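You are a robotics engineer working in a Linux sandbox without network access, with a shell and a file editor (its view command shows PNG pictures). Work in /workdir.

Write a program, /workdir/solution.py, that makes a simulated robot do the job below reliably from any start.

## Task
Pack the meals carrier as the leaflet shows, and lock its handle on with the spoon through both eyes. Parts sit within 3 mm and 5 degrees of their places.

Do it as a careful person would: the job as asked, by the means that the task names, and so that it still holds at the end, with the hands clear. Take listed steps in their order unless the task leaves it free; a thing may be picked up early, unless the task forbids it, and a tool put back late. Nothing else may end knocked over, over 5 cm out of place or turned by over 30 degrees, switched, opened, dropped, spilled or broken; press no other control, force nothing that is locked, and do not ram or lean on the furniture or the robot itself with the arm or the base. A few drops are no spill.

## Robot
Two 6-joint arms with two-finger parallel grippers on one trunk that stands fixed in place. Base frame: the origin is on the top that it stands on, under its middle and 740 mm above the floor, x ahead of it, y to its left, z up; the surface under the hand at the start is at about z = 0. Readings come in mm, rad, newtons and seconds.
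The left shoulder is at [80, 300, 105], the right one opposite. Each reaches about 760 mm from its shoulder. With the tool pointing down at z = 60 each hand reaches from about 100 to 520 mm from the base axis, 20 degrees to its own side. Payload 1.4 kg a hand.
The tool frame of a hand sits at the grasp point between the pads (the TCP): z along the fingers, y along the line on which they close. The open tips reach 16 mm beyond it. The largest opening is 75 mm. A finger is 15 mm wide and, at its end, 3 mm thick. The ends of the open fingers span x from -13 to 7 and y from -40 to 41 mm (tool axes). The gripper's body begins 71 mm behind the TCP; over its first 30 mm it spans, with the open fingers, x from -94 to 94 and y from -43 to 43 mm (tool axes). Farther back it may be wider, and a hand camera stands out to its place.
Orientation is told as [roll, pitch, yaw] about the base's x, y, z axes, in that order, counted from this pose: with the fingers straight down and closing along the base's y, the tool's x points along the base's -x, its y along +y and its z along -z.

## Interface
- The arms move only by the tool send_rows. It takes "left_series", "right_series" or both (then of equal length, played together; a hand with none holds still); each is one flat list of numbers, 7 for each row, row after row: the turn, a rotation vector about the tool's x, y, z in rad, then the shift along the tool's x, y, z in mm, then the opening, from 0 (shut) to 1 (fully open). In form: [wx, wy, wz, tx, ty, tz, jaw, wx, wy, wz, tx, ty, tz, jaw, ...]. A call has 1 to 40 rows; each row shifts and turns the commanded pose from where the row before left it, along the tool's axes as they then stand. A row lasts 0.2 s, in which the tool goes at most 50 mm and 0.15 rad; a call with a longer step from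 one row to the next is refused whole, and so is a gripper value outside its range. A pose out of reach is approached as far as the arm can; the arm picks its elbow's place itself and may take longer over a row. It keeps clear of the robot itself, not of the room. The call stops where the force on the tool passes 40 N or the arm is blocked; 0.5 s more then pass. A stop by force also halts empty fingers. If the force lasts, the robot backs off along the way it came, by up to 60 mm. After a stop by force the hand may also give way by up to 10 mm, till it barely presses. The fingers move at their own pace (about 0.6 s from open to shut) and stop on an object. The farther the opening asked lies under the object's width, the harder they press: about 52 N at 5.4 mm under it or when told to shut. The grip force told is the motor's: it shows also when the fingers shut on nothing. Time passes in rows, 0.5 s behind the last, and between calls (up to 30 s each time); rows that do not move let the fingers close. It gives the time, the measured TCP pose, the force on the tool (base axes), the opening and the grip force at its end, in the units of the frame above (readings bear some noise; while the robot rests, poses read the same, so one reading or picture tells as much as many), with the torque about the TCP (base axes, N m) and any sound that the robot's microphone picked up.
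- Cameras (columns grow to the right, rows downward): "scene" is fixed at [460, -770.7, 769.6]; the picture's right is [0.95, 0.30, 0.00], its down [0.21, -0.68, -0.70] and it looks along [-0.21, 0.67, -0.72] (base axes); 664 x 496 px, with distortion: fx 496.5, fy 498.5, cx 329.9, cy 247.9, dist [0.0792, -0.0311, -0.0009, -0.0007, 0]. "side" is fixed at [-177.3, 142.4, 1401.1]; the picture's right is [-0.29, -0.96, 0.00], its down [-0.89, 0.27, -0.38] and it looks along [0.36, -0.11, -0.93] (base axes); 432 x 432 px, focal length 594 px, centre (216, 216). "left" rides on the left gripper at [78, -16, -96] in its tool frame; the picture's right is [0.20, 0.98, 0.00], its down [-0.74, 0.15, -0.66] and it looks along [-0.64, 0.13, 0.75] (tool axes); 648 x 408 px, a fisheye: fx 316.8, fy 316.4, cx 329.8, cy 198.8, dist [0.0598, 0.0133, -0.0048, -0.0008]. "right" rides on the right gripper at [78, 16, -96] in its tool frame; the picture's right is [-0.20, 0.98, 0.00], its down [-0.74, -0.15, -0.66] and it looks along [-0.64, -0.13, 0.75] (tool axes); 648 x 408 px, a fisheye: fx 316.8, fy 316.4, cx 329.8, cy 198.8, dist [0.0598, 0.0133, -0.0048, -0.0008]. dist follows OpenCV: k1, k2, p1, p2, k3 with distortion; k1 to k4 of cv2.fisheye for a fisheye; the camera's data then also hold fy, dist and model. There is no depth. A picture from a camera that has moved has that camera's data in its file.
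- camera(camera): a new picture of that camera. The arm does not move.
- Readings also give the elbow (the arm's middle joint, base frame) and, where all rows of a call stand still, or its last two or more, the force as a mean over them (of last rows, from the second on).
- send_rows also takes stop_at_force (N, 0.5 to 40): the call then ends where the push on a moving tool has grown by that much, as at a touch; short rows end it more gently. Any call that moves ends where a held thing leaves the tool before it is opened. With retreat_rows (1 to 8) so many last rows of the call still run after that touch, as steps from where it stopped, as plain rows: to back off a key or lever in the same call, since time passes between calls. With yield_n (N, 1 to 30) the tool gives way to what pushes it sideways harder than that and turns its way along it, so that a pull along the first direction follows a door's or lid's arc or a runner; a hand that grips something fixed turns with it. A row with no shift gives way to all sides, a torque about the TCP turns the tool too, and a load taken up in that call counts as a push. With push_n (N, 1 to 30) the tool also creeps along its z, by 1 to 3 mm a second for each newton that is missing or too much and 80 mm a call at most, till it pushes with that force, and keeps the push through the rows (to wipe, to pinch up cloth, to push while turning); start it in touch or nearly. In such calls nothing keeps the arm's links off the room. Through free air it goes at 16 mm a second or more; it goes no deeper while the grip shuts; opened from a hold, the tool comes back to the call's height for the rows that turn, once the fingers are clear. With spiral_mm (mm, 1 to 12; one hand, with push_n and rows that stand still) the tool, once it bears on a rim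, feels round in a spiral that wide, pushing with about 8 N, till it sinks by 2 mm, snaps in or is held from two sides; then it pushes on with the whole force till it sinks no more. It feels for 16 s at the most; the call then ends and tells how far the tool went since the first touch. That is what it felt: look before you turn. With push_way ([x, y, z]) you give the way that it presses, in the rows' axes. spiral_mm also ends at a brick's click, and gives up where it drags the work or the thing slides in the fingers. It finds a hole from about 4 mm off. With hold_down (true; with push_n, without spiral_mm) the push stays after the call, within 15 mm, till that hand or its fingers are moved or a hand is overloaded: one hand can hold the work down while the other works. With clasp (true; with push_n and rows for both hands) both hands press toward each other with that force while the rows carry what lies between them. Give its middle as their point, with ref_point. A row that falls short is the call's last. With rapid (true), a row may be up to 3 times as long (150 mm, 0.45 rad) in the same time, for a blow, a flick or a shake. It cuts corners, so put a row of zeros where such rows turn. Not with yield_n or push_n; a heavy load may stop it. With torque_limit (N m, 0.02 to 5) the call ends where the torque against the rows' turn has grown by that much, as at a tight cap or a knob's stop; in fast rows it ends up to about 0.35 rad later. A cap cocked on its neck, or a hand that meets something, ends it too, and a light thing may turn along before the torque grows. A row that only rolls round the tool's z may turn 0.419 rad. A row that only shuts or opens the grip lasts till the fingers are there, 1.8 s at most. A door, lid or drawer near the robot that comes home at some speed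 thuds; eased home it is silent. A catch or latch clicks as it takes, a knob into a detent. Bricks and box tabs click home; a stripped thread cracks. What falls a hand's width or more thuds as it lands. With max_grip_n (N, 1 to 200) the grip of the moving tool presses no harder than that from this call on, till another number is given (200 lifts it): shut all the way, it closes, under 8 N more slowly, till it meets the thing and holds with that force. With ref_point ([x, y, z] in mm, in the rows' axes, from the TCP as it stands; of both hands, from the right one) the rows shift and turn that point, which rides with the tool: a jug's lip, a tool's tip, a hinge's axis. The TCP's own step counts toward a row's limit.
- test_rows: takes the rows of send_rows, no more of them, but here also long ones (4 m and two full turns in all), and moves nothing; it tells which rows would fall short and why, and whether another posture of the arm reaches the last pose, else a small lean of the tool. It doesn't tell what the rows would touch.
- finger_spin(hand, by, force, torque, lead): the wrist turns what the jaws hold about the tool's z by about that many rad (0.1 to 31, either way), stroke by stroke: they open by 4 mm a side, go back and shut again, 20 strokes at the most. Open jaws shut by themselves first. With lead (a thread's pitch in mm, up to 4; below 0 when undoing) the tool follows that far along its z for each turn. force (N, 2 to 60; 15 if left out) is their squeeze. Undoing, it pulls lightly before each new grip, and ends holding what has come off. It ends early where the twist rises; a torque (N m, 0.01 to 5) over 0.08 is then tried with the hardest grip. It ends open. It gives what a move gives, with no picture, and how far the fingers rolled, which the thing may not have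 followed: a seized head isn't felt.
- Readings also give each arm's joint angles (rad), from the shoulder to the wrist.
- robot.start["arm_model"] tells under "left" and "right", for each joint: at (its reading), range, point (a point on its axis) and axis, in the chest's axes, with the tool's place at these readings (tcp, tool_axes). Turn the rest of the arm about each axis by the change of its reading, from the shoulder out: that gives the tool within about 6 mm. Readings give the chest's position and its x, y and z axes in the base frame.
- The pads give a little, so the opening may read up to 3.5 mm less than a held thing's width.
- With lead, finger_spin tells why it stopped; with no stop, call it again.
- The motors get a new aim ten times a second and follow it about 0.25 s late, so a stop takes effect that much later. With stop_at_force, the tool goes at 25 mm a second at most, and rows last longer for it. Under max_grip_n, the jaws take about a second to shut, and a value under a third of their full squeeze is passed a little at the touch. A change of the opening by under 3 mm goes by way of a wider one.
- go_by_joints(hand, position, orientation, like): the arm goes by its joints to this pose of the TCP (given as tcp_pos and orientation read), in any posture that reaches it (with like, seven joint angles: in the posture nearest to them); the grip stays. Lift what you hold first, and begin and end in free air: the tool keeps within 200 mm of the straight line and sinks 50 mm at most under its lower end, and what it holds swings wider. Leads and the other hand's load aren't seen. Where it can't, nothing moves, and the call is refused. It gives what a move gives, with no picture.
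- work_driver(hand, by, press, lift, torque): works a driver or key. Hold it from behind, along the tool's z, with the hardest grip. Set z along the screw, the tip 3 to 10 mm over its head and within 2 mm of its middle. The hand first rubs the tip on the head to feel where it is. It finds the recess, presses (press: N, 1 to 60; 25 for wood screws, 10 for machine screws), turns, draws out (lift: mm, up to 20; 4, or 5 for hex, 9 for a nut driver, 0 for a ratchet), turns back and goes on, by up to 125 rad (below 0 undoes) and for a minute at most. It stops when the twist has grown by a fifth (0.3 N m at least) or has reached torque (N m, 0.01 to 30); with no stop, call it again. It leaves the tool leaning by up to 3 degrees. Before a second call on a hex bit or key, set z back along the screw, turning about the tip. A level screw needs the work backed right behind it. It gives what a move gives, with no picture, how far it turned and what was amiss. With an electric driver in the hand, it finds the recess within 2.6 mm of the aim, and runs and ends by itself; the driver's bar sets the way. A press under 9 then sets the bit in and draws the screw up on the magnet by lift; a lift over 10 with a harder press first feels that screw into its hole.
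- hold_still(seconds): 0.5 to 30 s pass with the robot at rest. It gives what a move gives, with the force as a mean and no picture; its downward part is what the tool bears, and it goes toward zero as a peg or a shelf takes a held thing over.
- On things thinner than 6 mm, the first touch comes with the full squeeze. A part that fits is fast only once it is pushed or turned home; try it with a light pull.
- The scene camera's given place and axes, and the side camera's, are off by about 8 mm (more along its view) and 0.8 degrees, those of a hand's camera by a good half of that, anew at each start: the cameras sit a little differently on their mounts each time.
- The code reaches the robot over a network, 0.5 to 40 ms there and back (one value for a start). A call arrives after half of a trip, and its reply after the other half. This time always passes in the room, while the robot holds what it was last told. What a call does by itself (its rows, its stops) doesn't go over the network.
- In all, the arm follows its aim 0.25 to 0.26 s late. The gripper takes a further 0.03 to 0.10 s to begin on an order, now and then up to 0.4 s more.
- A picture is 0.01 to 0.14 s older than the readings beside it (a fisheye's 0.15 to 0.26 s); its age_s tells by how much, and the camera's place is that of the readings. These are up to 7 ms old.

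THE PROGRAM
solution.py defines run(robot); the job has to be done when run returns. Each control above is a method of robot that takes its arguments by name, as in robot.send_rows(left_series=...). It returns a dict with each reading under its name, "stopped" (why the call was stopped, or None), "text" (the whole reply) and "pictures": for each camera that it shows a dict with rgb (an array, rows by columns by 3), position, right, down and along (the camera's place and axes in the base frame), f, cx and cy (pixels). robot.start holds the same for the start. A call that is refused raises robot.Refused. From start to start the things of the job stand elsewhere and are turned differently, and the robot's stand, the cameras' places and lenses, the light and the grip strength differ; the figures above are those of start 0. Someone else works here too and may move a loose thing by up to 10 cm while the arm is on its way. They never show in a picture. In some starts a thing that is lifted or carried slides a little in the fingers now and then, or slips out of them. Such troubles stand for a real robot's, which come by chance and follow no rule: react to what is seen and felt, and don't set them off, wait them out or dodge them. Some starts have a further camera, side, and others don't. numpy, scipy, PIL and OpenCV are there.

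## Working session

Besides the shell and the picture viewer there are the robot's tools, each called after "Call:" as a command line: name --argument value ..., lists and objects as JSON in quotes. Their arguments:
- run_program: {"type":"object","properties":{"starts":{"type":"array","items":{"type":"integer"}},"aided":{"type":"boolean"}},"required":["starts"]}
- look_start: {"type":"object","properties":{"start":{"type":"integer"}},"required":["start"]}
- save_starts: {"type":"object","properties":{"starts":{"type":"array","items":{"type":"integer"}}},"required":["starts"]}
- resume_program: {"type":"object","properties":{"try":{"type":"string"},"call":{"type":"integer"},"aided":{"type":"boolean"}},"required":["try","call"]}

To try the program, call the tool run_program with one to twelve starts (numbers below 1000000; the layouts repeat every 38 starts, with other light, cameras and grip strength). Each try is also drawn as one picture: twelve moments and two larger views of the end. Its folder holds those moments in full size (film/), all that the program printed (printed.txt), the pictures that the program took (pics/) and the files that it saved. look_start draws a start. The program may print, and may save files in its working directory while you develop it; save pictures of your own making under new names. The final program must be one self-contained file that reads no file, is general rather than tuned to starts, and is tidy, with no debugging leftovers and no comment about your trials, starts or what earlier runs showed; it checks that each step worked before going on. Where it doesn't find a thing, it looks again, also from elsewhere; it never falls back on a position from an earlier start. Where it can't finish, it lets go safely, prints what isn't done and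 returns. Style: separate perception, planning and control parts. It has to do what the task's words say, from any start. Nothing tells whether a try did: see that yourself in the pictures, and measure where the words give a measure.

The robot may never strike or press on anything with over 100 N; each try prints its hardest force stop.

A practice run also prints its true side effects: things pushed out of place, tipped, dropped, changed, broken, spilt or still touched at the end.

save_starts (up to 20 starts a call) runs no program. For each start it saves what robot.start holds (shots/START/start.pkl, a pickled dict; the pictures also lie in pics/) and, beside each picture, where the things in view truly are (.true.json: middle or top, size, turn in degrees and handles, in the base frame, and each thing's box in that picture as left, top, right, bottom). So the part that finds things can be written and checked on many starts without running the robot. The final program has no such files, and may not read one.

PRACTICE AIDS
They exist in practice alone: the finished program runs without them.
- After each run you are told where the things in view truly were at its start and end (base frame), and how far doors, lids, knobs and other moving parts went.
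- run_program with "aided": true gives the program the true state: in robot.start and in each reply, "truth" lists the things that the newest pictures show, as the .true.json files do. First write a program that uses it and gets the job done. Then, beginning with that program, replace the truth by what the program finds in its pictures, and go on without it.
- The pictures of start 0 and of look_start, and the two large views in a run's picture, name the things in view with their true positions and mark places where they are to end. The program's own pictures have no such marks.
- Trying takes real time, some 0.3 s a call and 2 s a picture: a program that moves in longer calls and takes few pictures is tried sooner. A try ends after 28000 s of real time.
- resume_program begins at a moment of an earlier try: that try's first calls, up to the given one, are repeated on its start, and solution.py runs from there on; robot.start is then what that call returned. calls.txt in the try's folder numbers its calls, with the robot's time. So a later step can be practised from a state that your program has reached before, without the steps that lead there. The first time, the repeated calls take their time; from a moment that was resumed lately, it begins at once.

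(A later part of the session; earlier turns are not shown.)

```bash
cd /workdir; cat src/50_planner.py src/52_grasps.py
```

```text
# =============================================================================
# Planning: free space and paths
# =============================================================================

HOME = np.array([0, -0.3, 1.3, 1.3, np.pi / 2, 0])
TRAVEL_MARGIN = 18.0
OUT_OF_RANGE = 40.0
LEAST_JOINT_MARGIN = 0.02


class Setback(Exception):
    """A step did not work out."""


class NoPath(Setback):
    """An arm has no free path to a posture."""


def ball_gaps(these, those):
    """For each of these balls, the gap to the nearest of those."""
    return (cdist(these[:, :3], those[:, :3]) - those[:, 3]).min(1) - these[:, 3]


class Space:
    """The room that one arm, with what it holds, has to move in."""

    def __init__(self, belief, hand):
        self.belief, self.hand, self.load = belief, hand, belief.held_by(hand)
        things = [(name, SHAPES[name], belief.pose(name)) for name in belief.things if name != self.load]
        things.append(("mast", MAST, pose()))
        self.obstacles = [(name, shape, inverse(T)) for name, shape, T in things]
        self.footprints = np.array([(*T[:2, 3], shape.radius) for _, shape, T in things])
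        self.others = np.vstack(self.balls(belief.joints[OTHER[hand]], OTHER[hand]))
        self.floor = (STRAP_TOP if "frame" in belief.missing else 50) + belief.room.slop  # of free travel

    def balls(self, q, hand):
        links = self.belief.links(hand, q)
        return finger_balls(links[-1], self.belief.gap[hand]), palm_balls(hand, links[-1]), link_balls(links)

    def keep_off(self, postures):
        """Also stay clear of the other arm in these postures, and of its load."""
        other, load = OTHER[self.hand], self.belief.held_by(OTHER[self.hand])
        for q in postures:
            self.others = np.vstack([self.others, *self.balls(q, other), self._load_balls(q, other, load)])

    def _load_balls(self, q, hand, load):
        if load is None:
            return np.zeros((0, 4))
        points = SHAPES[load].points[::2]
        balls = np.c_[points, np.full(len(points), 3.0)]
        return moved_balls(self.belief.links(hand, q)[-1] @ self.belief.local[load], np.vstack([balls, (0, 0, 3, 3)]))

    def gaps(self, q, touching=None):
        """The gap to each bound and obstacle. At close work the load is left out and the fingers may touch what is named."""
        fingers, palm, links = self.balls(q, self.hand)
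        hand = np.vstack([fingers, palm, self._load_balls(q, self.hand, self.load if touching is None else None)])
        balls, room = np.vstack([hand, links[4:]]), self.belief.room
        x, y, _, radius = balls.T
        bounds = [(hand[:, 2] - hand[:, 3]).min() - (self.floor if touching is None else -12),
                  (y - radius).min() - room.right, room.left - (y + radius).max(), room.far - (x + radius).max()]
        gaps = np.full(len(self.obstacles) + 2, OUT_OF_RANGE)
        gaps[-2:] = ball_gaps(balls, self.others).min() - 15, ball_gaps(hand, links[:12]).min() - 5
        near = cdist(self.footprints[:, :2], balls[:, :2]) - radius < self.footprints[:, 2:] + OUT_OF_RANGE
        for k in np.flatnonzero(near.any(1)):
            name, shape, to_shape = self.obstacles[k]
            near[k, :len(fingers)] &= name not in (touching or ())
            gaps[k] = (shape.distance(apply(to_shape, balls[near[k], :3])) - radius[near[k]]).min(initial=OUT_OF_RANGE)
        return np.concatenate([bounds, gaps - room.slop])

    def roomy(self, q):
        return joint_margin(q) > 0.08 and self.gaps(q).min() > TRAVEL_MARGIN

    def plumb(self, q):
        """Which way is up, in the tool's axes."""
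        return self.belief.links(self.hand, q)[-1][2, :3]

    def levelled(self, q, plumb):
        """For a hand with a load, the nearest posture with this plumb line."""
        if self.load is None:
            return q
        tool = self.belief.links(self.hand, q)[-1]
        lean = tool[:3, :3] @ unit(plumb)
        level = rot(unit(np.cross(lean, UP)) * np.arccos(min(lean[2], 1))) @ tool[:3, :3]
        return self.belief.joints_for(self.hand, pose(level, tool[:3, 3]))

    def way_up(self):
        """Postures that take the gripper's body straight up to the height of free travel, the wrist kept as it is."""
        postures = [self.belief.joints[self.hand]]
        while self.gaps(postures[-1])[0] < TRAVEL_MARGIN and postures[-1][2] > 0.6 and len(postures) < 40:
            body = apply(tool_pose(self.hand, postures[-1]), (-20, 0, -90))
            rates = (adjoint(pose(p=-body)) @ joint_twists(self.hand, postures[-1]))[:3, :3]
            postures.append(postures[-1] + np.r_[np.linalg.solve(rates, 8 * UP), 0, 0, 0])
        return postures

    def _stretch(self, a, b, free):
        """The free part of the direct way between two postures, and whether that is all of it."""
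        postures, first, last = [], self.plumb(a), self.plumb(b)
        for t in np.linspace(0, 1, int(np.max(np.abs(b - a) / (0.04, 0.04, 0.05, 0.08, 0.08, 0.1))) + 2)[1:]:
            q = self.levelled(a + t * (b - a), first + t * (last - first))
            if not free(q):
                return postures, False
            postures.append(q)
        return postures, True

    def _grow(self, tree, target, free):
        """Grow a tree, a list of branches, toward a posture: the branch that comes nearest, and whether it gets there."""
        branch = min(tree, key=lambda branch: np.abs(branch[-1] - target) @ (3, 3, 3, 1, 1, 1))
        postures, whole = self._stretch(branch[-1], target, free)
        if whole or len(postures) > 2:
            branch = branch + [target if whole else postures[2 * len(postures) // 3 - 1]]
            tree.append(branch)
        return branch, whole

    def path(self, goal):
        """Closely spaced postures from the present one to the goal, by two random trees if need be."""
        start = self.belief.joints[self.hand]
        ends = [(q, self.gaps(q)) for q in (start, goal)]
        least = min(0.03, joint_margin(start) - 0.005)

        def free(q):
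            # Near the ends an obstacle may be as close as it is there.
            margins = np.min([gaps - 1.5 + 40 * np.abs(q - end).max() for end, gaps in ends], 0) if q is not None else 0
            return joint_margin(q) > least and (self.gaps(q) > np.minimum(margins, TRAVEL_MARGIN)).all()

        trees = ([[start]], [[goal]])
        for count in range(2500):
            way = -1 if count % 2 else 1
            if count % 4 < 2:
                via = self._via(start, goal, min(1.0, 0.15 + count / 80)) if count else goal
            else:
                end = trees[::way][0][RNG.integers(len(trees[::way][0]))][-1]
                via = self._via(end, end, 0.6)
            if not count or free(via):
                branch, _ = self._grow(trees[::way][0], via, free)
                other, met = self._grow(trees[::way][1], branch[-1], free)
                if met:
                    return self._shortened((branch[:-1] + other[::-1])[::way], free)
        raise NoPath(f"no free path for the {self.hand} arm")

    def _via(self, start, goal, spread):
        """A random posture between two others, mostly higher than they are."""
        q = start + RNG.uniform(0.5 - spread / 2, 0.5 + spread / 2) * (goal - start)
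        q = q + spread * RNG.normal(size=6) * (0.35, 0.3, 0.3, 0.2, 0.2, 0.7)
        if self.load is None:
            q[1:5] += RNG.uniform(0, spread) * (HOME - q)[1:5]
            return q
        q = self.belief.joints_for(self.hand, shift(z=RNG.uniform(0, 150 * spread)) @ self.belief.links(self.hand, q)[-1])
        return None if q is None else self.levelled(q, self.plumb(goal))

    def _shortened(self, corners, free):
        postures, k = [], 0
        while k < len(corners) - 1:
            for far in range(len(corners) - 1, k, -1):
                stretch, whole = self._stretch(corners[k], corners[far], free if far > k + 1 else lambda q: q is not None)
                if whole:
                    break
            else:
                raise NoPath(f"no free path for the {self.hand} arm")
            postures, k = postures + stretch, far
        return postures[:-1] + [corners[-1]]

    def way_cost(self, tools, touching, worst=np.inf):
        """How awkward it is to go straight through these tool poses; infinite if it can't be done."""
        between = (T for a, b in zip(tools, tools[1:]) for T in straight(a, b, 26)[:-1])
        cramp = tight = 0.0
        for batch in (tools, between):
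            postures = []
            for tool in batch:
                q = self.belief.joints_for(self.hand, tool)
                margin = joint_margin(q)
                if margin < LEAST_JOINT_MARGIN:
                    return np.inf
                cramp = max(cramp, np.interp(margin, (0, 0.06, 0.2), (7, 1.4, 0)) + 0.2 * q[5] ** 2 + 4 * max(0, q[1] - 0.6))
                postures.append(q)
            for q in postures[::-1]:
                gap = self.gaps(q, touching).min() if cramp + tight < worst else 0
                if gap < 0.5:
                    return np.inf
                tight = max(tight, np.interp(gap, (0, 4, 12, 22), (7, 2.7, 0.8, 0)))
        end = self.belief.joints_for(self.hand, tools[-1])
        return cramp + tight + sum(np.exp(-np.sum((q - end) ** 2) / 0.05) for hand, q in self.belief.tried if hand == self.hand)

    def best_way(self, ways, grip, touching, least=np.inf):
        """Of several ways for a part, each a list of its poses, the least awkward one and its cost."""
        best = None
        for extra, way in ways:
            cost = extra + self.way_cost([T @ grip for T in way], touching, least - extra)
            if cost < least:
                best, least = way, cost
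        return best, least


# =============================================================================
# Planning: where to look from
# =============================================================================

# A camera's range of elevation over what it watches, and how far it may bear off from looking across the frame.
Vantage = namedtuple("Vantage", "elevation bearing")
ASLANT, ABOVE, BESIDE = Vantage((0.3, 1.25), np.pi / 2), Vantage((0.9, 1.45), np.pi / 2), Vantage((-0.02, 0.12), 0.65)


def coverage(belief, hand, picture, places):
    """How well a hand's camera would show a thing at each place of a grid."""
    eye = belief.pose(hand + " camera")[:3, 3]
    whole = np.clip(2.5 * cv2.blur(table_in_view(belief, hand, picture, places), (5, 5)) - 1.5, 0, 1) ** 2
    distance = np.linalg.norm(places - eye, axis=-1)
    return whole * np.minimum(2, eye[2] / distance * (510 / distance) ** 3)


def lookout(space, picture, places, covered):
    """A free posture from which a hand's camera adds most to the cover of the places within reach."""
    reach = np.min([np.linalg.norm(places - arm_base(hand), axis=-1) for hand in HANDS], 0)
    weights = np.interp(reach, (450, 650), (1, 0.05))
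    best, least = HOME, np.inf
    for count in range(1100):
        q, spread = (HOME, 1.0) if count < 800 else (best, 0.2)
        q = q + spread * RNG.uniform(-1, 1, 6) * (1.2, 0.7, 0.7, 0.3, 1.1, 2.0)
        if abs(q[4] - np.pi / 2) < 1.15 and space.roomy(q):
            cover = coverage(space.belief.imagine(**{space.hand: q}), space.hand, picture, places)
            lack = np.sum(weights / (0.4 + covered + cover))
            if lack < least:
                best, least = q, lack
    return best


def viewpoints(space, point, vantage, count=80):
    """Random free postures from which a hand's camera has a point in the clear part of its picture."""
    belief, hand, found = space.belief, space.hand, []
    across = yaw_of(belief.pose("frame")) + np.pi / 2
    for _ in range(12000):
        bearing = across + np.pi * RNG.integers(2) + RNG.uniform(-1, 1) * vantage.bearing
        back = rot_z(bearing) @ rot_y(-RNG.uniform(*vantage.elevation))
        axes = back @ rot_y(-np.pi / 2) @ rot_z(RNG.uniform(0, 2 * np.pi))
        camera = pose(axes @ rot_y(RNG.uniform(-0.6, 0.6)) @ rot_x(-RNG.uniform(0.1, 0.35)),
                      point + back[:, 0] * RNG.uniform(135, 300))
        q = belief.joints_for(hand, camera @ inverse(belief.local[hand + " camera"]))
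        if space.roomy(q) and abs(q[4] - np.pi / 2) < 1.1:
            found.append(q)
        if len(found) == count:
            break
    return found


def sharpness(belief, hand, picture, names, point):
    """The information that a hand camera's picture would give on how things lie to each other at a point."""
    covariance = 0.2**2 * np.eye(3)
    for name in names:
        T = belief.pose(name)
        seen_pose = inverse(belief.pose(hand + " camera")) @ T
        points, tangents = visible_edges(belief, hand, picture, name, seen_pose)
        information = np.diag(np.array([4, 4, 4, 0.02, 0.02, 0.02]) ** -2.0)
        if len(points) > LEAST_POINTS + 4:
            across = Outline(picture, seen_pose, points, tangents).across
            information += across.T @ across * 12 / (len(points) + 60)
        lever = T[:3, :3] @ adjoint(pose(p=-apply(inverse(T), point)))[:3]
        covariance += lever @ np.linalg.solve(information, lever.T)
    return np.linalg.inv(covariance)


def plan_station(belief, space, picture, names, point, vantage=ASLANT):
    """A posture that a free hand can get to now, for a second view of how things will lie at a point of a coming space."""
    scene, hand = space.belief, space.hand
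    first_view = sharpness(scene, OTHER[hand], picture, names, point)

    def blur(q):
        information = 0.3 * first_view + sharpness(scene.imagine(**{hand: q}), hand, picture, names, point)
        return np.trace(np.linalg.inv(information)) * (1 + 0.15 * np.abs(q - belief.joints[hand]).max())

    for choice in (vantage, ASLANT):
        for q in sorted(viewpoints(space, point, choice), key=blur)[:4]:
            with contextlib.suppress(NoPath):
                Space(belief, hand).path(q)
                return q
    return belief.joints[hand]
# =============================================================================
# Planning: how each part is gripped, and its way into the frame
# =============================================================================

# grip: the tool's pose in the part's axes; width: of what the pads hold; opening: while they come down on it.
Grasp = namedtuple("Grasp", "grip width opening cost")
Pick = namedtuple("Pick", "hand grasp way cost")
Transfer = namedtuple("Transfer", "pick delivery cost")
# Coming from start, a point of the moving thing has to be within the tolerance at pose before it goes on to beyond.
Gate = namedtuple("Gate", "start pose beyond point tolerance")
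PAD_MIDDLE = np.array([-3.0, 0.0, 6.0])
CARRY_HEIGHT = 78.0
PRESS = 1.5  # how far a part is sent beyond what it is to stand on
SEAT_HEIGHT = {"rice tin": 5.0, "dal tin": 47.0, "curry tin": 89.0, "empty tin": 131.0, "cup": 136.0,
               "lid": 173.0, "handle": 197.0, "spoon": (EYE_BOTTOM + EYE_TOP - SPOON_BOTTOM - SPOON_TOP) / 2}
STANDS_ON = {"dal tin": "rice tin", "curry tin": "dal tin", "empty tin": "curry tin", "cup": "empty tin", "lid": "empty tin"}
LANDMARKS = {**{name: [below] for name, below in STANDS_ON.items()}, "rice tin": [], "handle": ["lid"], "spoon": ["lid", "handle"]}
SPOON_PLAY = (EYE_TOP - EYE_BOTTOM - SPOON_TOP + SPOON_BOTTOM) / 2
SPOON_SEAT = 19.0  # how far the spoon's middle stays from the carrier's axis


def grip_pose(x, y, tip_height, heading, lean, bank):
    """A tool pose that leans forward along its heading and banks to its side."""
    upright = rot_y(-lean) @ FINGERS_DOWN
    height = tip_height + 16 * np.cos(lean) + 7 * abs(np.sin(lean)) + (upright @ PAD_MIDDLE)[2]
    return pose(rot_z(heading) @ rot_x(bank) @ upright, (x, y, height)) @ shift(*-PAD_MIDDLE)


def grasp_family(spots, width, opening, leans=range(4, 53, 8), banks=(0,), lean_cost=4.0, bank_cost=1.0, cost=0.0):
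    angles = np.radians(list(itertools.product(leans, banks)))
    family = [Grasp(grip_pose(*spot, lean, bank), width, opening, cost + lean_cost * (lean - 0.33) ** 2 + bank_cost * bank**2)
              for spot in spots for lean, bank in angles]
    return sorted(family, key=lambda grasp: grasp.cost)


# Tins are pinched at the rim, the frame at an upright, the lid at its knob, the spoon at its bowl.
GRASPS = {
    **dict.fromkeys(TINS, grasp_family([(0, y, 28, 0) for y in (50.8, -50.8)], 3, 30)),
    "frame": (grasp_family([(58.6, 0, 186, np.pi / 2), (58.6, 0, 186, -np.pi / 2)], 3, 34, range(-50, 81, 10), lean_cost=0.5)
              + grasp_family([(58.6, 0, 186, 0), (58.6, 0, 186, np.pi)], 20, 50, range(0, 61, 10), lean_cost=0.5, cost=1)),
    "cup": grasp_family([(0, 0, 11, 0)], 47.6, 70),
    "lid": grasp_family([(0, 0, 10, 0)], 36, 60),
    "handle": grasp_family([(0, 0, 39, np.pi / 2)], 16, 44, banks=range(-36, 37, 12)),
    "spoon": (grasp_family([(SPOON_BOWL, 0, 14, np.pi)], 29, 52, range(-12, 53, 8), banks=(-7, 0, 7), bank_cost=50)
              + grasp_family([(SPOON_BOWL, 0, 21.5, np.pi)], 29, 52, cost=1.2)),
}


def turns(name):
    """The turns about its axis that leave a part as it is."""
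    return [pose(rot_z(a)) for a in np.arange(0, 2 * np.pi - 0.01, SHAPES[name].symmetry or np.radians(10))]


def table_ways(name, place):
    """Ways straight down to a place on the table."""
    heights = ((0, CARRY_HEIGHT), (0.7, 48)) if name == "frame" else ((0, CARRY_HEIGHT),)
    options = [(0, turn) for turn in turns(name)]
    if name == "spoon":
        options += [(30 * askew**2, pose(rot_z(askew), (SPOON_BOWL, 0, 0)) @ shift(-SPOON_BOWL))
                    for askew in (-0.12, 0.12, -0.24, 0.24, -0.36, 0.36)]
    return [(cost + extra, [shift(z=height) @ place @ turn, place @ turn])
            for cost, turn in options for extra, height in heights]


def seat_of(belief, name):
    """A part's seat in the frame's axes: midway between the axis and the middle of the tin that bears it."""
    below = STANDS_ON.get(name)
    middle = belief.local[below][:2, 3] / 2 if belief.parent.get(below) == "frame" else (0, 0)
    return shift(SPOON_SEAT, 0, SEAT_HEIGHT[name]) if name == "spoon" else shift(*middle, SEAT_HEIGHT[name])


def way_in(name, frame, end, grip):
    """The way to a pose in the frame: the spoon along the eyes, tins between the uprights, the rest from above."""
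    if name == "spoon":
        stops = [end @ shift(STRAP_OUTSIDE + 20 - SPOON_TIP - abs(end[0, 3]))]
    elif name in TINS:
        above = shift(z=max(34, CARRY_HEIGHT - end[2, 3])) @ end
        stops = [shift(y=100 * np.sign((end @ grip)[1, 3])) @ above, above]
    else:
        stops = [shift(z=max(16, STRAP_TOP + 16 - end[2, 3])) @ end]
    return [frame @ T for T in stops + [end]]


def delivery_ways(belief, name, grip, place):
    """Ways to a place on the table, or to the part's seat if there is no place."""
    if place is not None:
        return table_ways(name, place)
    frame, seat = belief.pose("frame"), seat_of(belief, name)
    ends = [turn @ seat for turn in turns("frame")] if name == "spoon" else [seat @ turn for turn in turns(name)]
    return [(0, way_in(name, frame, end, grip)) for end in ends]


def gate_before(end, way, before, tolerance, past=0.0, point=(0, 0, 0), run_up=14):
    """A gate on a straight way, so far before its end. The way goes on so far past the end, or with None stops at the gate."""
    start, at, beyond = (None if far is None else pose(p=way * far) @ end for far in (-before - run_up, -before, past))
    return Gate(start, at, beyond, np.array(point, float), np.array(tolerance))


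def regate(gate, blocks):
    """Where a level way was blocked in spite of the pictures, it is tried higher and lower in turn."""
    way = unit((gate.pose - gate.start)[:3, 3])
    lift = shift(z=(0, 1.5, -1.5, 3, -3)[blocks % 5] * (1 - abs(way[2])))
    return gate._replace(start=lift @ gate.start, pose=lift @ gate.pose, beyond=lift @ gate.beyond)


def gate_error(gate, T):
    """How far a pose is from meeting a gate, as a share of what may be."""
    way, miss = unit((gate.pose - gate.start)[:3, 3]), apply(T, gate.point) - apply(gate.pose, gate.point)
    DEV.gate(miss, gap_between(T, gate.pose)[1])  # DEV
    return max(np.linalg.norm((miss - miss @ way * way) / gate.tolerance), abs(miss @ way) / 3,
               gap_between(T, gate.pose)[1] / (0.02 + 0.01 * gate.tolerance.min()))


def passages(name, stops, base):
    """The gates on a part's way to the table or into the frame, in groups that one viewpoint can watch."""
    end = stops[-1]
    if base is None:
        return [[gate_before(end, -UP, 8, 3.0, PRESS)]]
    if name == "spoon":
        way, tip, eye = -end[:3, 0], (SPOON_TIP, 0, SPOON_TOP), (2.4, 2.4, 1.2)
        near, far = (x + 3.5 - SPOON_TIP - SPOON_SEAT for x in (STRAP_OUTSIDE, -STRAP_INSIDE))
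        return [[gate_before(end, way, near, eye, 17 - near, tip, 21)],
                [gate_before(end, way, far, eye, 17 - far, tip, 21), gate_before(end, way, 7, 4.0, 0, tip, far - 24)]]
    if name in TINS:
        between = gate_before(stops[1], unit((stops[1] - stops[0])[:3, 3]), 36, (2.5, 2.5, 5))
        return [[between, gate_before(end, -UP, 8, 2.0, PRESS)]]
    over_straps = STRAP_TOP + 3 - end[2, 3]
    passing = {"cup": [], "lid": [gate_before(end, -UP, over_straps, 2.2, -21)],
               "handle": [gate_before(end, -UP, over_straps, (1.0, 2.0, 1.0), -11)]}[name]
    return [passing + [gate_before(end, -UP, 7 if name == "lid" else 4, 2.2, PRESS, run_up=7 if name == "handle" else 14)]]


def seat_error(belief, name):
    """How far a part is from its seat in the frame, and the cup also from the middle of its tin, as a share of what may be."""
    T = belief.relation("frame", name)[0]
    middles = [(SPOON_SEAT * np.sign(T[0, 0]), 0) if name == "spoon" else (0, 0)]
    middles += [belief.local["empty tin"][:2, 3]] if name == "cup" else []
    aside = np.linalg.norm(apply(T, SPOON_TOP * UP * (name == "spoon"))[:2] - np.array(middles), axis=1).max()
    turn = wrap(yaw_of(T), np.pi) if SHAPES[name].symmetry else 0
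    most_rise, most_tilt = {"spoon": (8, 0.5), "cup": (2.8, 0.085), "handle": (2.8, 0.085)}.get(name, (2.8, 0.055))
    return max(aside / 3, abs(T[2, 3] - SEAT_HEIGHT[name]) / most_rise, tilt_of(T) / most_tilt, abs(turn) / 0.085)


def plan_picks(belief, name):
    """The best way to a part for each hand and grasp that can take it, the least awkward first."""
    picks = []
    for hand, grasp in itertools.product(HANDS, GRASPS[name]):
        scene = belief.imagine(**{OTHER[hand]: HOME})
        scene.gap[hand] = opening_for(belief, name, grasp)
        if belief.parent[name] == "frame":
            ways = [(0, way_in(name, belief.pose("frame"), belief.local[name] @ turn, grasp.grip)) for turn in turns(name)]
        else:
            ways = table_ways(name, belief.pose(name))
        way, cost = Space(scene, hand).best_way(ways, grasp.grip, [name])
        if way:
            picks.append(Pick(hand, grasp, way, cost + grasp.cost))
    return sorted(picks, key=lambda pick: pick.cost)


def leeway(name):
    """By how much the fingers open to let go of a part. Inside its tin the cup leaves little room."""
    return 9 if name == "cup" else 18


def opening_for(belief, name, grasp):
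    return grasp.width + leeway(name) if belief.parent[name] == "frame" else grasp.opening


def after_pick(belief, name, pick):
    """The space of the hand that has lifted a part."""
    q = belief.joints_for(pick.hand, pick.way[0] @ pick.grasp.grip)
    scene = belief.imagine(**{pick.hand: q, OTHER[pick.hand]: HOME}).with_thing(name, inverse(pick.grasp.grip), pick.hand)
    scene.gap[pick.hand] = pick.grasp.width + leeway(name)
    return Space(scene, pick.hand)


def plan_transfer(belief, name, place=None, picks=None):
    """The pick and the delivery that best bring a part to a place on the table, or else to its seat."""
    best = Transfer(None, None, np.inf)
    for pick in plan_picks(belief, name) if picks is None else picks:
        if pick.cost < best.cost:
            ways = delivery_ways(belief, name, pick.grasp.grip, place)
            way, cost = after_pick(belief, name, pick).best_way(ways, pick.grasp.grip, [], best.cost - pick.cost)
            if way:
                best = Transfer(pick, way, pick.cost + cost)
    return best


def plan_whole_transfer(belief, name, place):
    """As plan_transfer, but also making sure of a path between the pick and the delivery."""
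    picks = plan_picks(belief, name)
    for _ in range(5):
        pick, delivery, _ = transfer = plan_transfer(belief, name, place, picks)
        if pick is None:
            break
        try:
            after_pick(belief, name, pick).path(belief.joints_for(pick.hand, delivery[0] @ pick.grasp.grip))
            return transfer
        except Setback:
            tool = pick.way[-1] @ pick.grasp.grip
            picks = [other for other in picks
                     if other.hand != pick.hand or gap_between(other.way[-1] @ other.grasp.grip, tool)[1] > 0.3]
    raise Setback(f"no hand can bring the {name} to its place")


def plan_delivery(belief, name, place):
    """The best way, and its cost, for a part as it now sits in the fingers."""
    hand, grip = belief.parent[name], inverse(belief.local[name])
    scene = belief.imagine(**{OTHER[hand]: HOME})
    scene.gap[hand] += leeway(name)
    return Space(scene, hand).best_way(delivery_ways(belief, name, grip, place), grip, [])
```

```bash
cd /workdir; cat src/54_layout.py src/60_control.py; cat dev/lib.py dev/tr
```

```text
# =============================================================================
# Planning: where the frame should stand, and what has to make room for it
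# =============================================================================

MOVE_COST = 1.2  # of one more pick and set-down, against the awkwardness of a way
EASY = 4.5
ELBOW_ROOM = 16.0
Site = namedtuple("Site", "place blockers crowding rank")


def table_gaps(belief, name, places):
    """For each other thing, the gap that a part would leave to it at each of these places."""
    distances = {"robot": cdist(places[:, :2], [(0, 0)] + [arm_base(hand)[:2] for hand in HANDS]).min(1) - 70}
    for other in belief.things:
        if other != name and belief.parent[other] is None:
            to_other = inverse(belief.pose(other))
            distances[other] = np.min([SHAPES[other].distance(apply(to_other, places + z * UP)) for z in (3, 7, 25)], 0)
    return {other: distance - SHAPES[name].radius for other, distance in distances.items()}


def is_free(belief, name, place):
    return min(table_gaps(belief, name, place[None, :3, 3]).values()) > ELBOW_ROOM / 2


def spread_out(places, costs, apart):
    """Indices of the cheapest places that lie apart from each other."""
    chosen = []
    for k in np.argsort(costs)[:np.isfinite(costs).sum()]:
        if not chosen or np.linalg.norm(places[chosen] - places[k], axis=1).min() > apart:
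            chosen.append(k)
    return chosen


def free_spots(belief, name, site=None):
    """Poses at which a part may stand for a while, near ones first, all clear of a site for the frame."""
    if name == "spoon":
        return [belief.pose("rest") @ turn for turn in turns("rest")]
    here = belief.pose(name)
    places = np.array(list(itertools.product(range(150, 531, 15), np.arange(belief.room.right + 90, belief.room.left - 90, 15), [0])))
    gaps = np.min(list(table_gaps(belief, name, places).values()), 0)
    costs = np.linalg.norm(places - here[:3, 3], axis=1) + 4 * np.maximum(0, 45 - gaps)
    if site is not None:
        gaps = np.minimum(gaps, np.linalg.norm(places - site[:3, 3], axis=1) - SHAPES[name].radius - 95)
    chosen = spread_out(places, np.where(gaps > ELBOW_ROOM, costs, np.inf), 55)
    yaws = yaw_of(here) + np.radians([0, 30, -30, 60, -60, 90] if SHAPES[name].symmetry else [0])
    return [pose(rot_z(yaw), places[k]) for k in chosen[:14] for yaw in yaws]


def plan_parking(belief, name):
    """An easy way down to a free spot for a part that is in the fingers, or None."""
    plans = [plan_delivery(belief, name, spot) for spot in free_spots(belief, name)]
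    return min(enumerate(plans), key=lambda entry: entry[1][1] + 0.05 * entry[0])[1][0] if plans else None


def plan_stopover(belief, name, place=None):
    """Where to put a part down on its way, None if one transfer does better, and the cost of it all."""
    picks = plan_picks(belief, name)
    best, least = None, plan_transfer(belief, name, place, picks).cost
    if least > EASY and name != "spoon" and belief.parent[name] is None:
        for spot in free_spots(belief, name):
            cost = MOVE_COST + plan_transfer(belief, name, spot, picks).cost
            if cost < least - 1:
                cost += plan_transfer(belief.with_thing(name, spot), name, place).cost
                if cost < least:
                    best, least = spot, cost
                if least < EASY:
                    break
    return best, least


def plan_clearing(belief, site, blockers):
    """The moves, each a name and a pose, that bring the frame to a site; their costs; and the scene after them."""
    moves, costs = [], []
    for name in blockers:
        picks = plan_picks(belief, name)
        options = [(plan_transfer(belief, name, spot, picks).cost + 0.03 * k, spot)
                   for k, spot in enumerate(free_spots(belief, name, site))]
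        cost, spot = min(options, key=lambda option: option[0], default=(np.inf, site))
        moves, costs, belief = moves + [(name, spot)], costs + [cost], belief.with_thing(name, spot)
    stopover, cost = plan_stopover(belief, "frame", site)
    moves += [("frame", place) for place in (stopover, site) if place is not None]
    return moves, costs + [cost], belief.with_thing("frame", site)


def packing_costs(belief):
    """How awkward each part is to pack with the frame where it stands."""
    for name in PACKING_ORDER:
        yield min(20.0, plan_stopover(belief, name)[1])
        belief = belief.with_thing(name, seat_of(belief, name), "frame")


def frame_sites(belief):
    """Poses for the frame at which the handle and the spoon can be fitted, the most promising first."""
    bare = belief.imagine()
    for name in PARTS[:-2]:
        bare.forget(name)
    picks = {name: plan_picks(bare, name) for name in ("spoon", "handle")}
    places = np.array(list(itertools.product(range(180, 481, 10), range(-200, 301, 10), [0])))
    gaps = table_gaps(belief, "frame", places)
    crowding = np.zeros(len(places))
    for name, gap in gaps.items():
        removal = 1.5 * MOVE_COST if name in PACKING_ORDER[:-1] else np.inf
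        crowding += np.where(gap > ELBOW_ROOM, 1.5 * np.maximum(0, 1 - gap / 60) ** 2, removal)
    sites = []
    for k in spread_out(places, crowding, 38) if picks["spoon"] else []:
        reach, options = places[k] - arm_base(picks["spoon"][0].hand), []
        for turn in (-0.4, -0.15, 0.1, 0.35, 0.7):
            site = pose(rot_z(np.arctan2(reach[1], reach[0]) + turn), places[k])
            scene = bare.with_thing("frame", site)
            cost = plan_transfer(scene, "spoon", picks=picks["spoon"]).cost
            if cost < np.inf:
                options.append((cost + min(EASY, plan_transfer(scene, "handle", picks=picks["handle"]).cost), site))
        if options:
            cost, site = min(options, key=lambda option: option[0])
            blockers = [name for name, gap in gaps.items() if gap[k] <= ELBOW_ROOM]
            sites.append(Site(site, blockers, crowding[k], cost + crowding[k]))
    return sorted(sites, key=lambda site: site.rank)


def plan_layout(belief, reluctance):
    """The moves after which the frame stands, and is turned, so that the hands can do every step."""
    costs = list(packing_costs(belief))
    best, least = [], np.linalg.norm(costs) + sum(costs[-2:]) - reluctance * MOVE_COST
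    DEV.site(least, [], costs)  # DEV
    for count, site in enumerate(frame_sites(belief)[:20]):
        if least < 4 + 1.2 * count or least < site.rank + 1.5:
            break
        moves, costs, scene = plan_clearing(belief, site.place, site.blockers)
        for cost in packing_costs(scene):
            costs.append(cost)
            if site.rank + np.linalg.norm(costs) > least:
                break
        else:
            total = site.crowding + np.linalg.norm(costs) + sum(costs[-2:])
            DEV.site(total, moves, costs)  # DEV
            if total < least:
                best, least = moves, total
    return best
# =============================================================================
# Control: one arm
# =============================================================================

PACE = 45.0  # mm a row in free travel
ROWS_PER_CALL = 40
# Checked steps: their length, whether each miss trims the command, and by how much one may fall short.
# Where the hand or its load may touch, trimming would build up force.
Manner = namedtuple("Manner", "step steer shortfall")
BRISK, CREEP, PUSH, BACK = Manner(14, True, 8), Manner(7, True, 7), Manner(9.5, False, 4.2), Manner(14, False, 10)
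FRICTION = 1e-3 * np.array([2.2, 3.8, 4.2, 3.6, 3.3, 3.2])  # rad by which a moving joint trails its aim
TRIM_LIMIT = 0.04
EMPTY_GAP = 0.7  # shut fingers that read less hold nothing
STIFFNESS = 1000.0 * np.array([80, 80, 80, 10, 10, 10])  # N mm / rad
WEIGHT = {"frame": 2.4, "rice tin": 2.2, "dal tin": 2.2, "curry tin": 2.2, "empty tin": 0.7,
          "cup": 0.5, "lid": 0.8, "handle": 0.7, "spoon": 0.3}  # N


class Blocked(Setback):
    """Something is in the way of a hand or of its load."""


def read_arms(reply):
    """Joint angles and jaw opening of both arms. The angles are taken from the tool's pose, which reads finer."""
    readings = {}
    for hand in HANDS:
        R = Rotation.from_euler("xyz", reply[hand + "_orientation"]).as_matrix() @ FINGERS_DOWN
        q = solve_joints(hand, pose(R, reply[hand + "_tcp_pos"]))
        told = np.delete(reply[hand + "_joint angles"], 2)
        readings[hand] = told if q is None or np.abs(q - told).max() > 0.05 else q, reply[hand + "_finger_gap"]
    return readings


class Arm:
    """Sends an arm along postures and keeps the belief up with its readings."""

    def __init__(self, robot, belief, hand):
        self.robot, self.belief, self.hand = robot, belief, hand
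        self.bearing = False  # whether the part in the fingers hangs on the arm
        self.opening = FULL_GAP
        self.trail = []  # the postures by which the hand has come into a tight place
        self._start_over()

    def _start_over(self):
        self.posture = self.aim = self.belief.joints[self.hand]  # as last wanted, and as commanded for that
        self.command = tool_pose(self.hand, self.aim)  # where the rows sent so far have led
        self.trim, self.trimmed = np.zeros(6), 0  # what the joints were found to fall short by, and over how many steps
        self.anchored = False

    @property
    def tool(self):
        return self.belief.pose(self.hand)

    @property
    def wanted(self):
        return self.belief.links(self.hand, self.posture)[-1]

    def _take(self, reply):
        self.belief.track(read_arms(reply))
        DEV.reply(self, reply)  # DEV
        trouble = reply["stopped"] or next((key for key in reply if "out of reach" in key), None)
        if trouble:
            self._start_over()
            raise Setback(f"the {self.hand} arm stopped: {trouble}")

    def _send(self, aims):
        series = []
        for self.aim in aims:
            step = inverse(self.command) @ tool_pose(self.hand, self.aim)
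            turn, move = Rotation.from_matrix(step[:3, :3]).as_rotvec().round(4), step[:3, 3].round(1)  # as the robot rounds
            self.command = self.command @ pose(rot(turn), move)
            series += [*turn.tolist(), *move.tolist(), self.opening / FULL_GAP]
        try:
            reply = self.robot.send_rows(**{self.hand + "_series": series})
        except self.robot.Refused as refusal:
            self._start_over()
            raise Setback(f"the {self.hand} arm refused a move: {refusal}") from refusal
        self._take(reply)

    def anchor(self):
        """Rows are relative: set the commanded pose outright if a stop has left it unknown. For free air only."""
        if not self.anchored:
            angles = Rotation.from_matrix(self.command[:3, :3] @ FINGERS_DOWN).as_euler("xyz")
            with contextlib.suppress(self.robot.Refused):
                self._take(self.robot.go_by_joints(hand=self.hand, position=self.command[:3, 3].tolist(),
                                                   orientation=angles.tolist(), like=np.insert(self.aim, 2, 0).tolist()))
                self.anchored = True

    def _sag(self, q):
        """How far the soft joints give under the load."""
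        load = self.belief.held_by(self.hand)
        if not (load and self.bearing):
            return np.zeros(6)
        centre, weight = apply(tool_pose(self.hand, q) @ self.belief.local[load], (0, 0, 20)), -WEIGHT[load] * UP
        return np.r_[weight, np.cross(centre, weight)] @ joint_twists(self.hand, q) / STIFFNESS

    def _aim_for(self, q):
        return np.clip(q - self._sag(q) + self.trim, JOINT_LOW + 0.004, JOINT_HIGH - 0.004)

    def follow(self, postures, rest=2):
        """Travel through closely spaced postures, easing in and out."""
        self.trim, self.trimmed = np.zeros(6), 0
        aims = np.array([self.aim] + [self._aim_for(q) for q in postures])
        tools = [tool_pose(self.hand, aim) for aim in aims]
        steps = np.array([gap_between(a, b) for a, b in zip(tools, tools[1:])])
        progress = np.r_[0, np.cumsum((steps / (PACE, PACE * 0.003)).max(1) + 1e-9)]
        for count in range(1, ROWS_PER_CALL - rest + 1):
            speeds = np.minimum(1, np.minimum(np.arange(count) + 1, count - np.arange(count)) / 3)
            if speeds.sum() >= progress[-1]:
                marks = np.cumsum(speeds) / speeds.sum() * progress[-1]
                self.posture = postures[-1]
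                self._send([*np.transpose([np.interp(marks, progress, joint) for joint in aims.T]), *[aims[-1]] * rest])
                return
        self.follow(postures[:len(postures) // 2], 0)
        self.follow(postures[len(postures) // 2:], rest)

    def _posture_for(self, tool):
        q = self.belief.joints_for(self.hand, tool)
        if joint_margin(q) < -0.01:
            raise Setback(f"the {self.hand} arm can't reach that far")
        return q

    def advance(self, tool, point=(0, 0, 0), manner=BRISK):
        """Go straight to a true tool pose in short steps, checking where a point that rides with the tool has got to."""
        way = unit(apply(tool, point) - apply(self.wanted, point))
        for T in straight(self.wanted, tool, manner.step + 0.5):
            self.posture = q = self._posture_for(T)
            self._send([self._aim_for(q + np.clip(2 * (q - self.belief.joints[self.hand]), -FRICTION, FRICTION))] * 2)
            miss = apply(T, point) - apply(self.tool, point)
            DEV.step(self, miss, way, rotvec(T[:3, :3] @ self.tool[:3, :3].T), manner.step, manner.steer, self.trimmed)  # DEV
            if miss @ way > manner.shortfall + (0 if self.trimmed else 10):
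                raise Blocked(f"something is in the way of the {self.hand} hand")
            if manner.steer:
                self.trimmed += 1
                change = max(0.4, 0.9 / self.trimmed) * (q - self.belief.joints[self.hand])
                self.trim = np.clip(self.trim + change, -TRIM_LIMIT, TRIM_LIMIT)

    def mark(self):
        self.trail.append(self.posture)

    def withdraw(self, marks=None):
        """Go back out along the trail, all the way or by so many marks."""
        for _ in self.trail[:marks]:
            self.advance(self.belief.links(self.hand, self.trail.pop())[-1])

    def bear(self, bearing):
        """Take up the weight of the part in the fingers, or leave it to what the part stands on."""
        before, self.bearing, self.trimmed = self._sag(self.posture), bearing, 0
        self._send([self.aim + share * (before - self._sag(self.posture)) for share in (0.5, 1)])

    def set_opening(self, gap):
        self.opening = float(np.clip(gap, 0, FULL_GAP))
        self._send([self.aim] * 3)
        return self.belief.gap[self.hand]
import glob,pickle,time,sys
for f in sorted(glob.glob('/workdir/src/*.py'))+['/workdir/dev/mont.py','/workdir/dev/truth.py','/workdir/dev/devtools.py']: exec(compile(open(f).read(),f,'exec'))
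np.set_printoptions(precision=2,suppress=True,linewidth=170)
def load_views(r,ks=range(12)):
    S=[pickle.load(open(r+'/s%03d.pkl'%k,'rb')) for k in ks]
    for s in S:
        if 'png' in s: s['pic']['rgb']=cv2.imdecode(s['png'],1)
    return [View(s['hand'],Picture(s['pic']),s['readings']) for s in S],S
def belief_of(s):
    b=Belief(s['readings']);b.__dict__.update(s['belief']);b.room=Room(*b.room);b.covariance=b.covariance.astype(float);return b
def ck(r,k):
    B=pickle.load(open(r+'/ck%d.pkl'%k,'rb'))[0];b=Belief({h:(HOME,75.) for h in HANDS});b.__dict__.update(B,room=Room(*B['room']));return b
def rundir(n,s): return glob.glob('/workdir/runs/%03d_start%d'%(n,s))[0]
def crop(r,k,name='frame',pt=(0,0,205),half=(100,70),z=4,over=False):
    (v,),(s,)=load_views(r,[k]);b=belief_of(s);c=v.picture.project(apply(b.relation(v.hand+' camera',name)[0],pt))
    if over: return cv2.resize(cv2.getRectSubPix(cv2.imread(r+'/v%03d.jpg'%k)[...,::-1].copy(),(4*half[0],4*half[1]),tuple(2*c+.5)),None,fx=z/2,fy=z/2)
    return cv2.resize(cv2.getRectSubPix(v.picture.rgb,(2*half[0],2*half[1]),tuple(np.rint(c))),None,fx=z,fy=z,interpolation=cv2.INTER_CUBIC)
#!/bin/bash
# tr run start from to [level 0: events, 1: +fits, 2: +steps]
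f=/workdir/runs/$(printf %03d $1)_start$2/trace.txt
case ${5:-0} in 0) p='step \|   #\|guess';; 1) p='step \|guess';; *) p='^$';; esac
awk -v a=${3:-0} -v b=${4:-99999} '$1>=a && $1<=b' $f | grep -v "$p" | sed 's/ trim .*//; s/  */ /g' | cut -c1-${W:-120}
```

```bash
cd /workdir; W=200 dev/tr 23 136 340 362 2 | head -50; grep -n "step" runs/023_start136/trace.txt | awk -F: '{print $2}' | awk '$1>355 && $1<360' | cut -c1-260 | head -5; cat dev/devtools.py | head -150
```

```text
 340 step r 14 S [ 0.2 0.3 -0.9] miss [-4.8 -5.4 -0.4] turn 58
 341 step r 14 S [-0. -0. -1.] miss [-1.4 -2.3 0.8] turn 11
 342 step r 14 S [-0. -0. -1.] miss [-1.9 -5.3 -1.5] turn 23
 343 step r 14 S [-0. -0. -1.] miss [-2. -5.8 -2.3] turn 19
 343 #51 r dal tin n153 sup 0.85 z1.9 d 1.2/0.1 W[154.2 -106.4 -0.0 | 0.1 0.0 y-0.0] 
 344 step r 14 S [ 0. -0. -1.] miss [-2. -6.9 -2.1] turn 23
 345 step r 14 S [ 0. -0. -1.] miss [-2. -7.8 -2. ] turn 25
 346 step r 7 S [-0. -0. -1.] miss [-2. -7. -1.6] turn 30
 346 step r 7 S [-0. -0. -1.] miss [-1.5 -6.2 -1.2] turn 23
 346 #52 r dal tin n132 sup 0.85 z1.1 d 0.7/0.1 W[153.9 -106.4 0.1 | 0.1 0.0 y0.0] 
 346 gate [1.6 6. 0.5] 22
 348 step r 14 P [-0. 0. 1.] miss [-2.2 -6.9 -2.4] turn 31
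 348 step r 14 P [-0. 0. 1.] miss [-1.6 -6.2 -2.5] turn 32
 349 step r 7 S [-0. -0. -1.] miss [-1.5 -7.2 -2. ] turn 31
 350 step r 7 S [-0. -0. -1.] miss [-2.9 -7. -1.2] turn 26
 350 #53 r dal tin n133 sup 0.87 z0.8 d 0.9/0.0 W[154.4 -106.2 -0.0 | 0.0 0.0 y-0.0] 
 350 gate [2.4 6.5 0.9] 24
 351 step r 14 P [0. 0. 1.] miss [-1.4 -6.5 -3.5] turn 36
 352 step r 7 S [-0. -0. -1.] miss [-2.1 -6.5 -2.5] turn 36
 353 step r 7 S [-0. -0. -1.] miss [-1.8 -6. -1.7] turn 29
 353 #54 r dal tin n133 sup 0.87 z0.9 d 0.5/0.1 W[154.3 -106.4 0.0 | 0.0 -0.0 y0.0] 
 353 gate [1.8 5.9 1.2] 27
 354 step r 14 P [-0. 0. 1.] miss [-1.4 -6.9 -2.7] turn 35
 355 step r 7 S [-0. -0. -1.] miss [-1.7 -6.6 -2.3] turn 26
 356 step r 7 S [-0. -0. -1.] miss [-1.2 -7.8 -2.3] turn 29
 356 #55 r dal tin n133 sup 0.89 z1.0 d 0.8/0.1 W[153.9 -106.5 0.1 | 0.0 0.0 y0.0] 
 356 gate [1.6 7.6 1.8] 28
 357 step r 14 P [-0. 0. 1.] miss [-1.8 -5.5 -2. ] turn 36
 358 step r 7 S [-0. -0. -1.] miss [-1.1 -4.5 -1.9] turn 25
 359 step r 7 S [-0. -0. -1.] miss [-2.2 -7.1 -1.8] turn 28
 359 #56 r dal tin n132 sup 0.85 z0.9 d 0.9/0.1 W[154.7 -106.3 -0.0 | 0.0 -0.0 y-0.0] 
 359 gate [1.5 6.7 1.8] 27
 360 step r 14 P [0.1 0. 1. ] miss [-1.3 -6.1 -2.5] turn 37
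 361 step r 7 S [-0. -0. -1.] miss [-1.2 -5.6 -2.2] turn 26
 362 step r 7 S [-0. -0. -1.] miss [-1.4 -7. -1.7] turn 27
 362 #57 r dal tin n132 sup 0.86 z1.4 d 0.8/0.0 W[154.3 -106.4 0.1 | 0.0 0.0 y0.0] 
 362 gate [1.6 6.9 1. ] 26
 356       step r 7 S [-0. -0. -1.] miss [-1.2 -7.8 -2.3] turn 29 trim [ 0.  0. -0.]
 357       step r 14 P [-0.  0.  1.] miss [-1.8 -5.5 -2. ] turn 36 trim [ 0.  0. -0.]
 358       step r 7 S [-0. -0. -1.] miss [-1.1 -4.5 -1.9] turn 25 trim [ 0.  0. -0.]
 359       step r 7 S [-0. -0. -1.] miss [-2.2 -7.1 -1.8] turn 28 trim [ 0.  0. -0.]
import pickle,time
np.set_printoptions(precision=2,suppress=True,linewidth=170)
TRUE={'frame':'carrier frame','rice tin':'boiled rice tin','dal tin':'dal tin','curry tin':'chicken curry tin','empty tin':'empty tin','cup':'pickle cup','lid':'carrier lid','handle':'carrier handle','spoon':'locking spoon','rest':'spoon rest','leaflet':'leaflet'}
def true_pose(t): return pose(rot_z(np.radians(t['yaw'])),(*t['centre'][:2],0))
def true_belief(T):
    b=Belief({h:(HOME,75.) for h in HANDS})
    for n,k in TRUE.items():
        if k in T: b.put(n,true_pose(T[k]),on_table(1))
    if T: b.open_room()
    return b
import os,traceback,sys,builtins
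def ps(T): return '[%.1f %.1f %.1f | %.1f %.1f y%.1f]'%(*T[:3,3],*np.degrees(T[:2,2]),np.degrees(yaw_of(T)))
class DEV:
    truth={};n=0;t=0;log=[];quiet=False;save=False;calls=0;out=None;steps=[];fits=[];sites=[];gates=[];ck=0;moved={};keys=set()
    def note(*a):
        if DEV.out: builtins.print('%4.0f'%DEV.t,*a,file=DEV.out,flush=True)
        elif not DEV.quiet: builtins.print(*a)
    def site(tot,m,c): DEV.sites.append((tot,'tot %.1f %s %s'%(tot,' '.join('%s(%d,%d,%d)'%(n[:5],*T[:2,3],np.degrees(yaw_of(T))) for n,T in m),np.round(c,1))))
    def reply(arm,r):
        DEV.t=r['t'];DEV.log.append((r['t'],arm.hand,arm.aim.copy(),arm.belief.joints[arm.hand].copy(),r[arm.hand+'_force'],r[arm.hand+'_finger_gap'],arm.belief.held_by(arm.hand)))
        ex={k:v for k,v in r.items() if k not in DEV.keys and 'mean' not in k and 'allow a turn' not in k}
        if ex or r['stopped']: print('REPLY t=%.1f'%r['t'],r['stopped'],ex)
    gl=[];lk=''
    def looks(n,t,f): DEV.lk=' t%.2f'%np.mean(t or [0])+(' f%.2f/%d'%(np.median(f),len(f)) if f else '')
    def guess(n,s,g,m):
        DEV.note('  guess',n,'s%.2f (%d,%d) m%.2f%s'%(s,*g[:2,3],m,DEV.lk));DEV.lk=''
    def found(c):
        b=c.belief;DEV.note('FOUND',' '.join('%s(%d,%d,%d)'%(n[:5],*b.pose(n)[:2,3],np.degrees(yaw_of(b.pose(n))))+('~%.0f'%np.hypot(*(b.pose(n)[:2,3]-DEV.truth[TRUE[n]]['centre'][:2])) if TRUE[n] in DEV.truth else '') for n in b.things),'missing',b.missing)
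    def step(arm,miss,way,turn,step,steer,count):
        DEV.steps.append((DEV.t,arm.hand,arm.belief.held_by(arm.hand),miss,way,turn.copy(),step,steer,count,arm.trim.copy(),arm.posture))
        DEV.note('      step',arm.hand[0],int(step),'S' if steer else 'P',way.round(1),'miss',miss.round(1),'turn %.0f'%(1e3*np.linalg.norm(turn)),'trim',arm.trim[:3].round(1))
    def gate(miss,a): DEV.gates.append((miss,a));DEV.note('  gate',miss.round(1),'%.0f'%(a*1e3))
    def errand(n,p):
        if DEV.sites: DEV.note('layout',min(DEV.sites)[1]);DEV.sites=[]
        DEV.note('ERRAND',n,'seat' if p is None else ps(p))
    def fit(b,v,n,f,dist):
        if DEV.quiet: return
        k=getattr(v.picture,'k',-1)
        if not f.count: DEV.note('   #%d %s %s nofit'%(k,v.hand[0],n));return
        d=log_pose(inverse(f.expected)@f.pose);T=b.pose(v.hand+' camera')@f.pose
        rel=ps(inverse(b.pose('frame'))@T) if n!='frame' and 'frame' in b.parent and np.linalg.norm((T-b.pose('frame'))[:2,3])<(200 if n=='spoon' else 105) else 'W'+ps(T)
        DEV.note('   #%d %s %-9s n%d sup %.2f z%.1f d %.1f/%.1f'%(k,v.hand[0],n,f.count,f.support,f.surprise,np.linalg.norm(d[:3]),np.degrees(np.linalg.norm(d[3:]))),rel,'DIST%.1f'%dist if dist else '')
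        DEV.fits.append((k,v.hand,n,b.parent[n],f.count,f.support,f.surprise,d,dist))
        if DEV.save:
            if not hasattr(v.picture,'im'): v.picture.im=cv2.resize(v.picture.rgb,None,fx=2,fy=2,interpolation=cv2.INTER_CUBIC)
            for p,h in zip(v.picture.project(apply(f.pose,f.dbg[0])),f.dbg[-1]): cv2.circle(v.picture.im,tuple(np.rint(p*2+.5).astype(int).tolist()),1,(255,255,0) if h>.5 else (255,0,255),-1)
            cv2.imwrite('v%03d.jpg'%k,v.picture.im[...,::-1],[1,80])
    def seated(p,n):
        t,f=DEV.truth.get(TRUE[n]),DEV.truth.get(TRUE['frame'])
        DEV.note('SEATED',n,'%.2f'%seat_error(p.belief,n),ps(p.belief.local[n]),*(('true',apply(inverse(true_pose(f)),t['centre']).round(1),t.get('tilt'),f['centre'],f['yaw']) if t else ()))
    def checkpoint(j):
        DEV.note('== ck%d call %d'%(DEV.ck,DEV.calls))
        B=dict(j.belief.__dict__,room=tuple(j.belief.room))
        pickle.dump((B,{h:{k:v for k,v in a.__dict__.items() if k not in('robot','belief')} for h,a in j.crew.arms.items()},{k:v for k,v in j.__dict__.items() if k not in('crew','belief')},DEV.calls,DEV.n,DEV.ck,DEV.truth,DEV.keys,RNG.bit_generator.state),open('ck%d.pkl'%DEV.ck,'wb'));DEV.ck+=1
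class Spy:
    def __init__(s,r): s.r=r;s.start=r.start;s.Refused=r.Refused
    def __getattr__(s,k):
        def f(**a):
            DEV.calls+=1;o=getattr(s.r,k)(**a)
            for t in o.get('truth') or []: DEV.truth[t['name']]=t
            if k=='camera': DEV.pic=o['pictures'][a['camera']]
            return o
        return f
_snap=Crew.snap
def snap(s,h):
    v=_snap(s,h);v.picture.k=DEV.n
    pickle.dump(dict(hand=h,pic={k:x for k,x in DEV.pic.items() if k!='rgb'},png=cv2.imencode('.jpg',DEV.pic['rgb'],[1,97])[1],readings=v.readings,belief=dict(s.belief.__dict__,room=tuple(s.belief.room),covariance=s.belief.covariance.astype(np.float32)),truth=DEV.truth,t=DEV.t,call=DEV.calls),open('s%03d.pkl'%DEV.n,'wb'));DEV.n+=1
    return v
Crew.snap=snap
def restore(robot,path):
    B,A,J,DEV.calls,DEV.n,DEV.ck,DEV.truth,DEV.keys,RNG.bit_generator.state=pickle.load(open(path,'rb'))
    robot.start=pickle.load(open('/workdir/shots/0/start.pkl','rb'));j=Job(robot);j.belief.__dict__.update(B,room=Room(*B['room']));j.__dict__.update(J)
    for h in HANDS: j.crew.arms[h].__dict__.update(A[h])
    return j
_run=run
def print(*a,**k):
    builtins.print(*a,**k)
    if DEV.out: DEV.note('!!',*a)
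def run(robot):
    DEV.keys=set(robot.start)|{'stopped','text','truth','pictures'};DEV.out=open('trace.txt','w');DEV.save=True
    for t in robot.start.get('truth') or []: DEV.truth[t['name']]=t
    t0=time.time()
    try: _run(Spy(robot))
    except Exception: print('EXC',[(f.name,f.lineno) for f in traceback.extract_tb(sys.exc_info()[2])],repr(sys.exc_info()[1]));DEV.note(traceback.format_exc())
    pickle.dump((DEV.log,DEV.steps,DEV.fits,DEV.gates),open('log.pkl','wb'));print('END t=%.0f real %.0f cpu %.0f pics %d calls %d'%(DEV.t,time.time()-t0,time.process_time(),DEV.n,DEV.calls))
```

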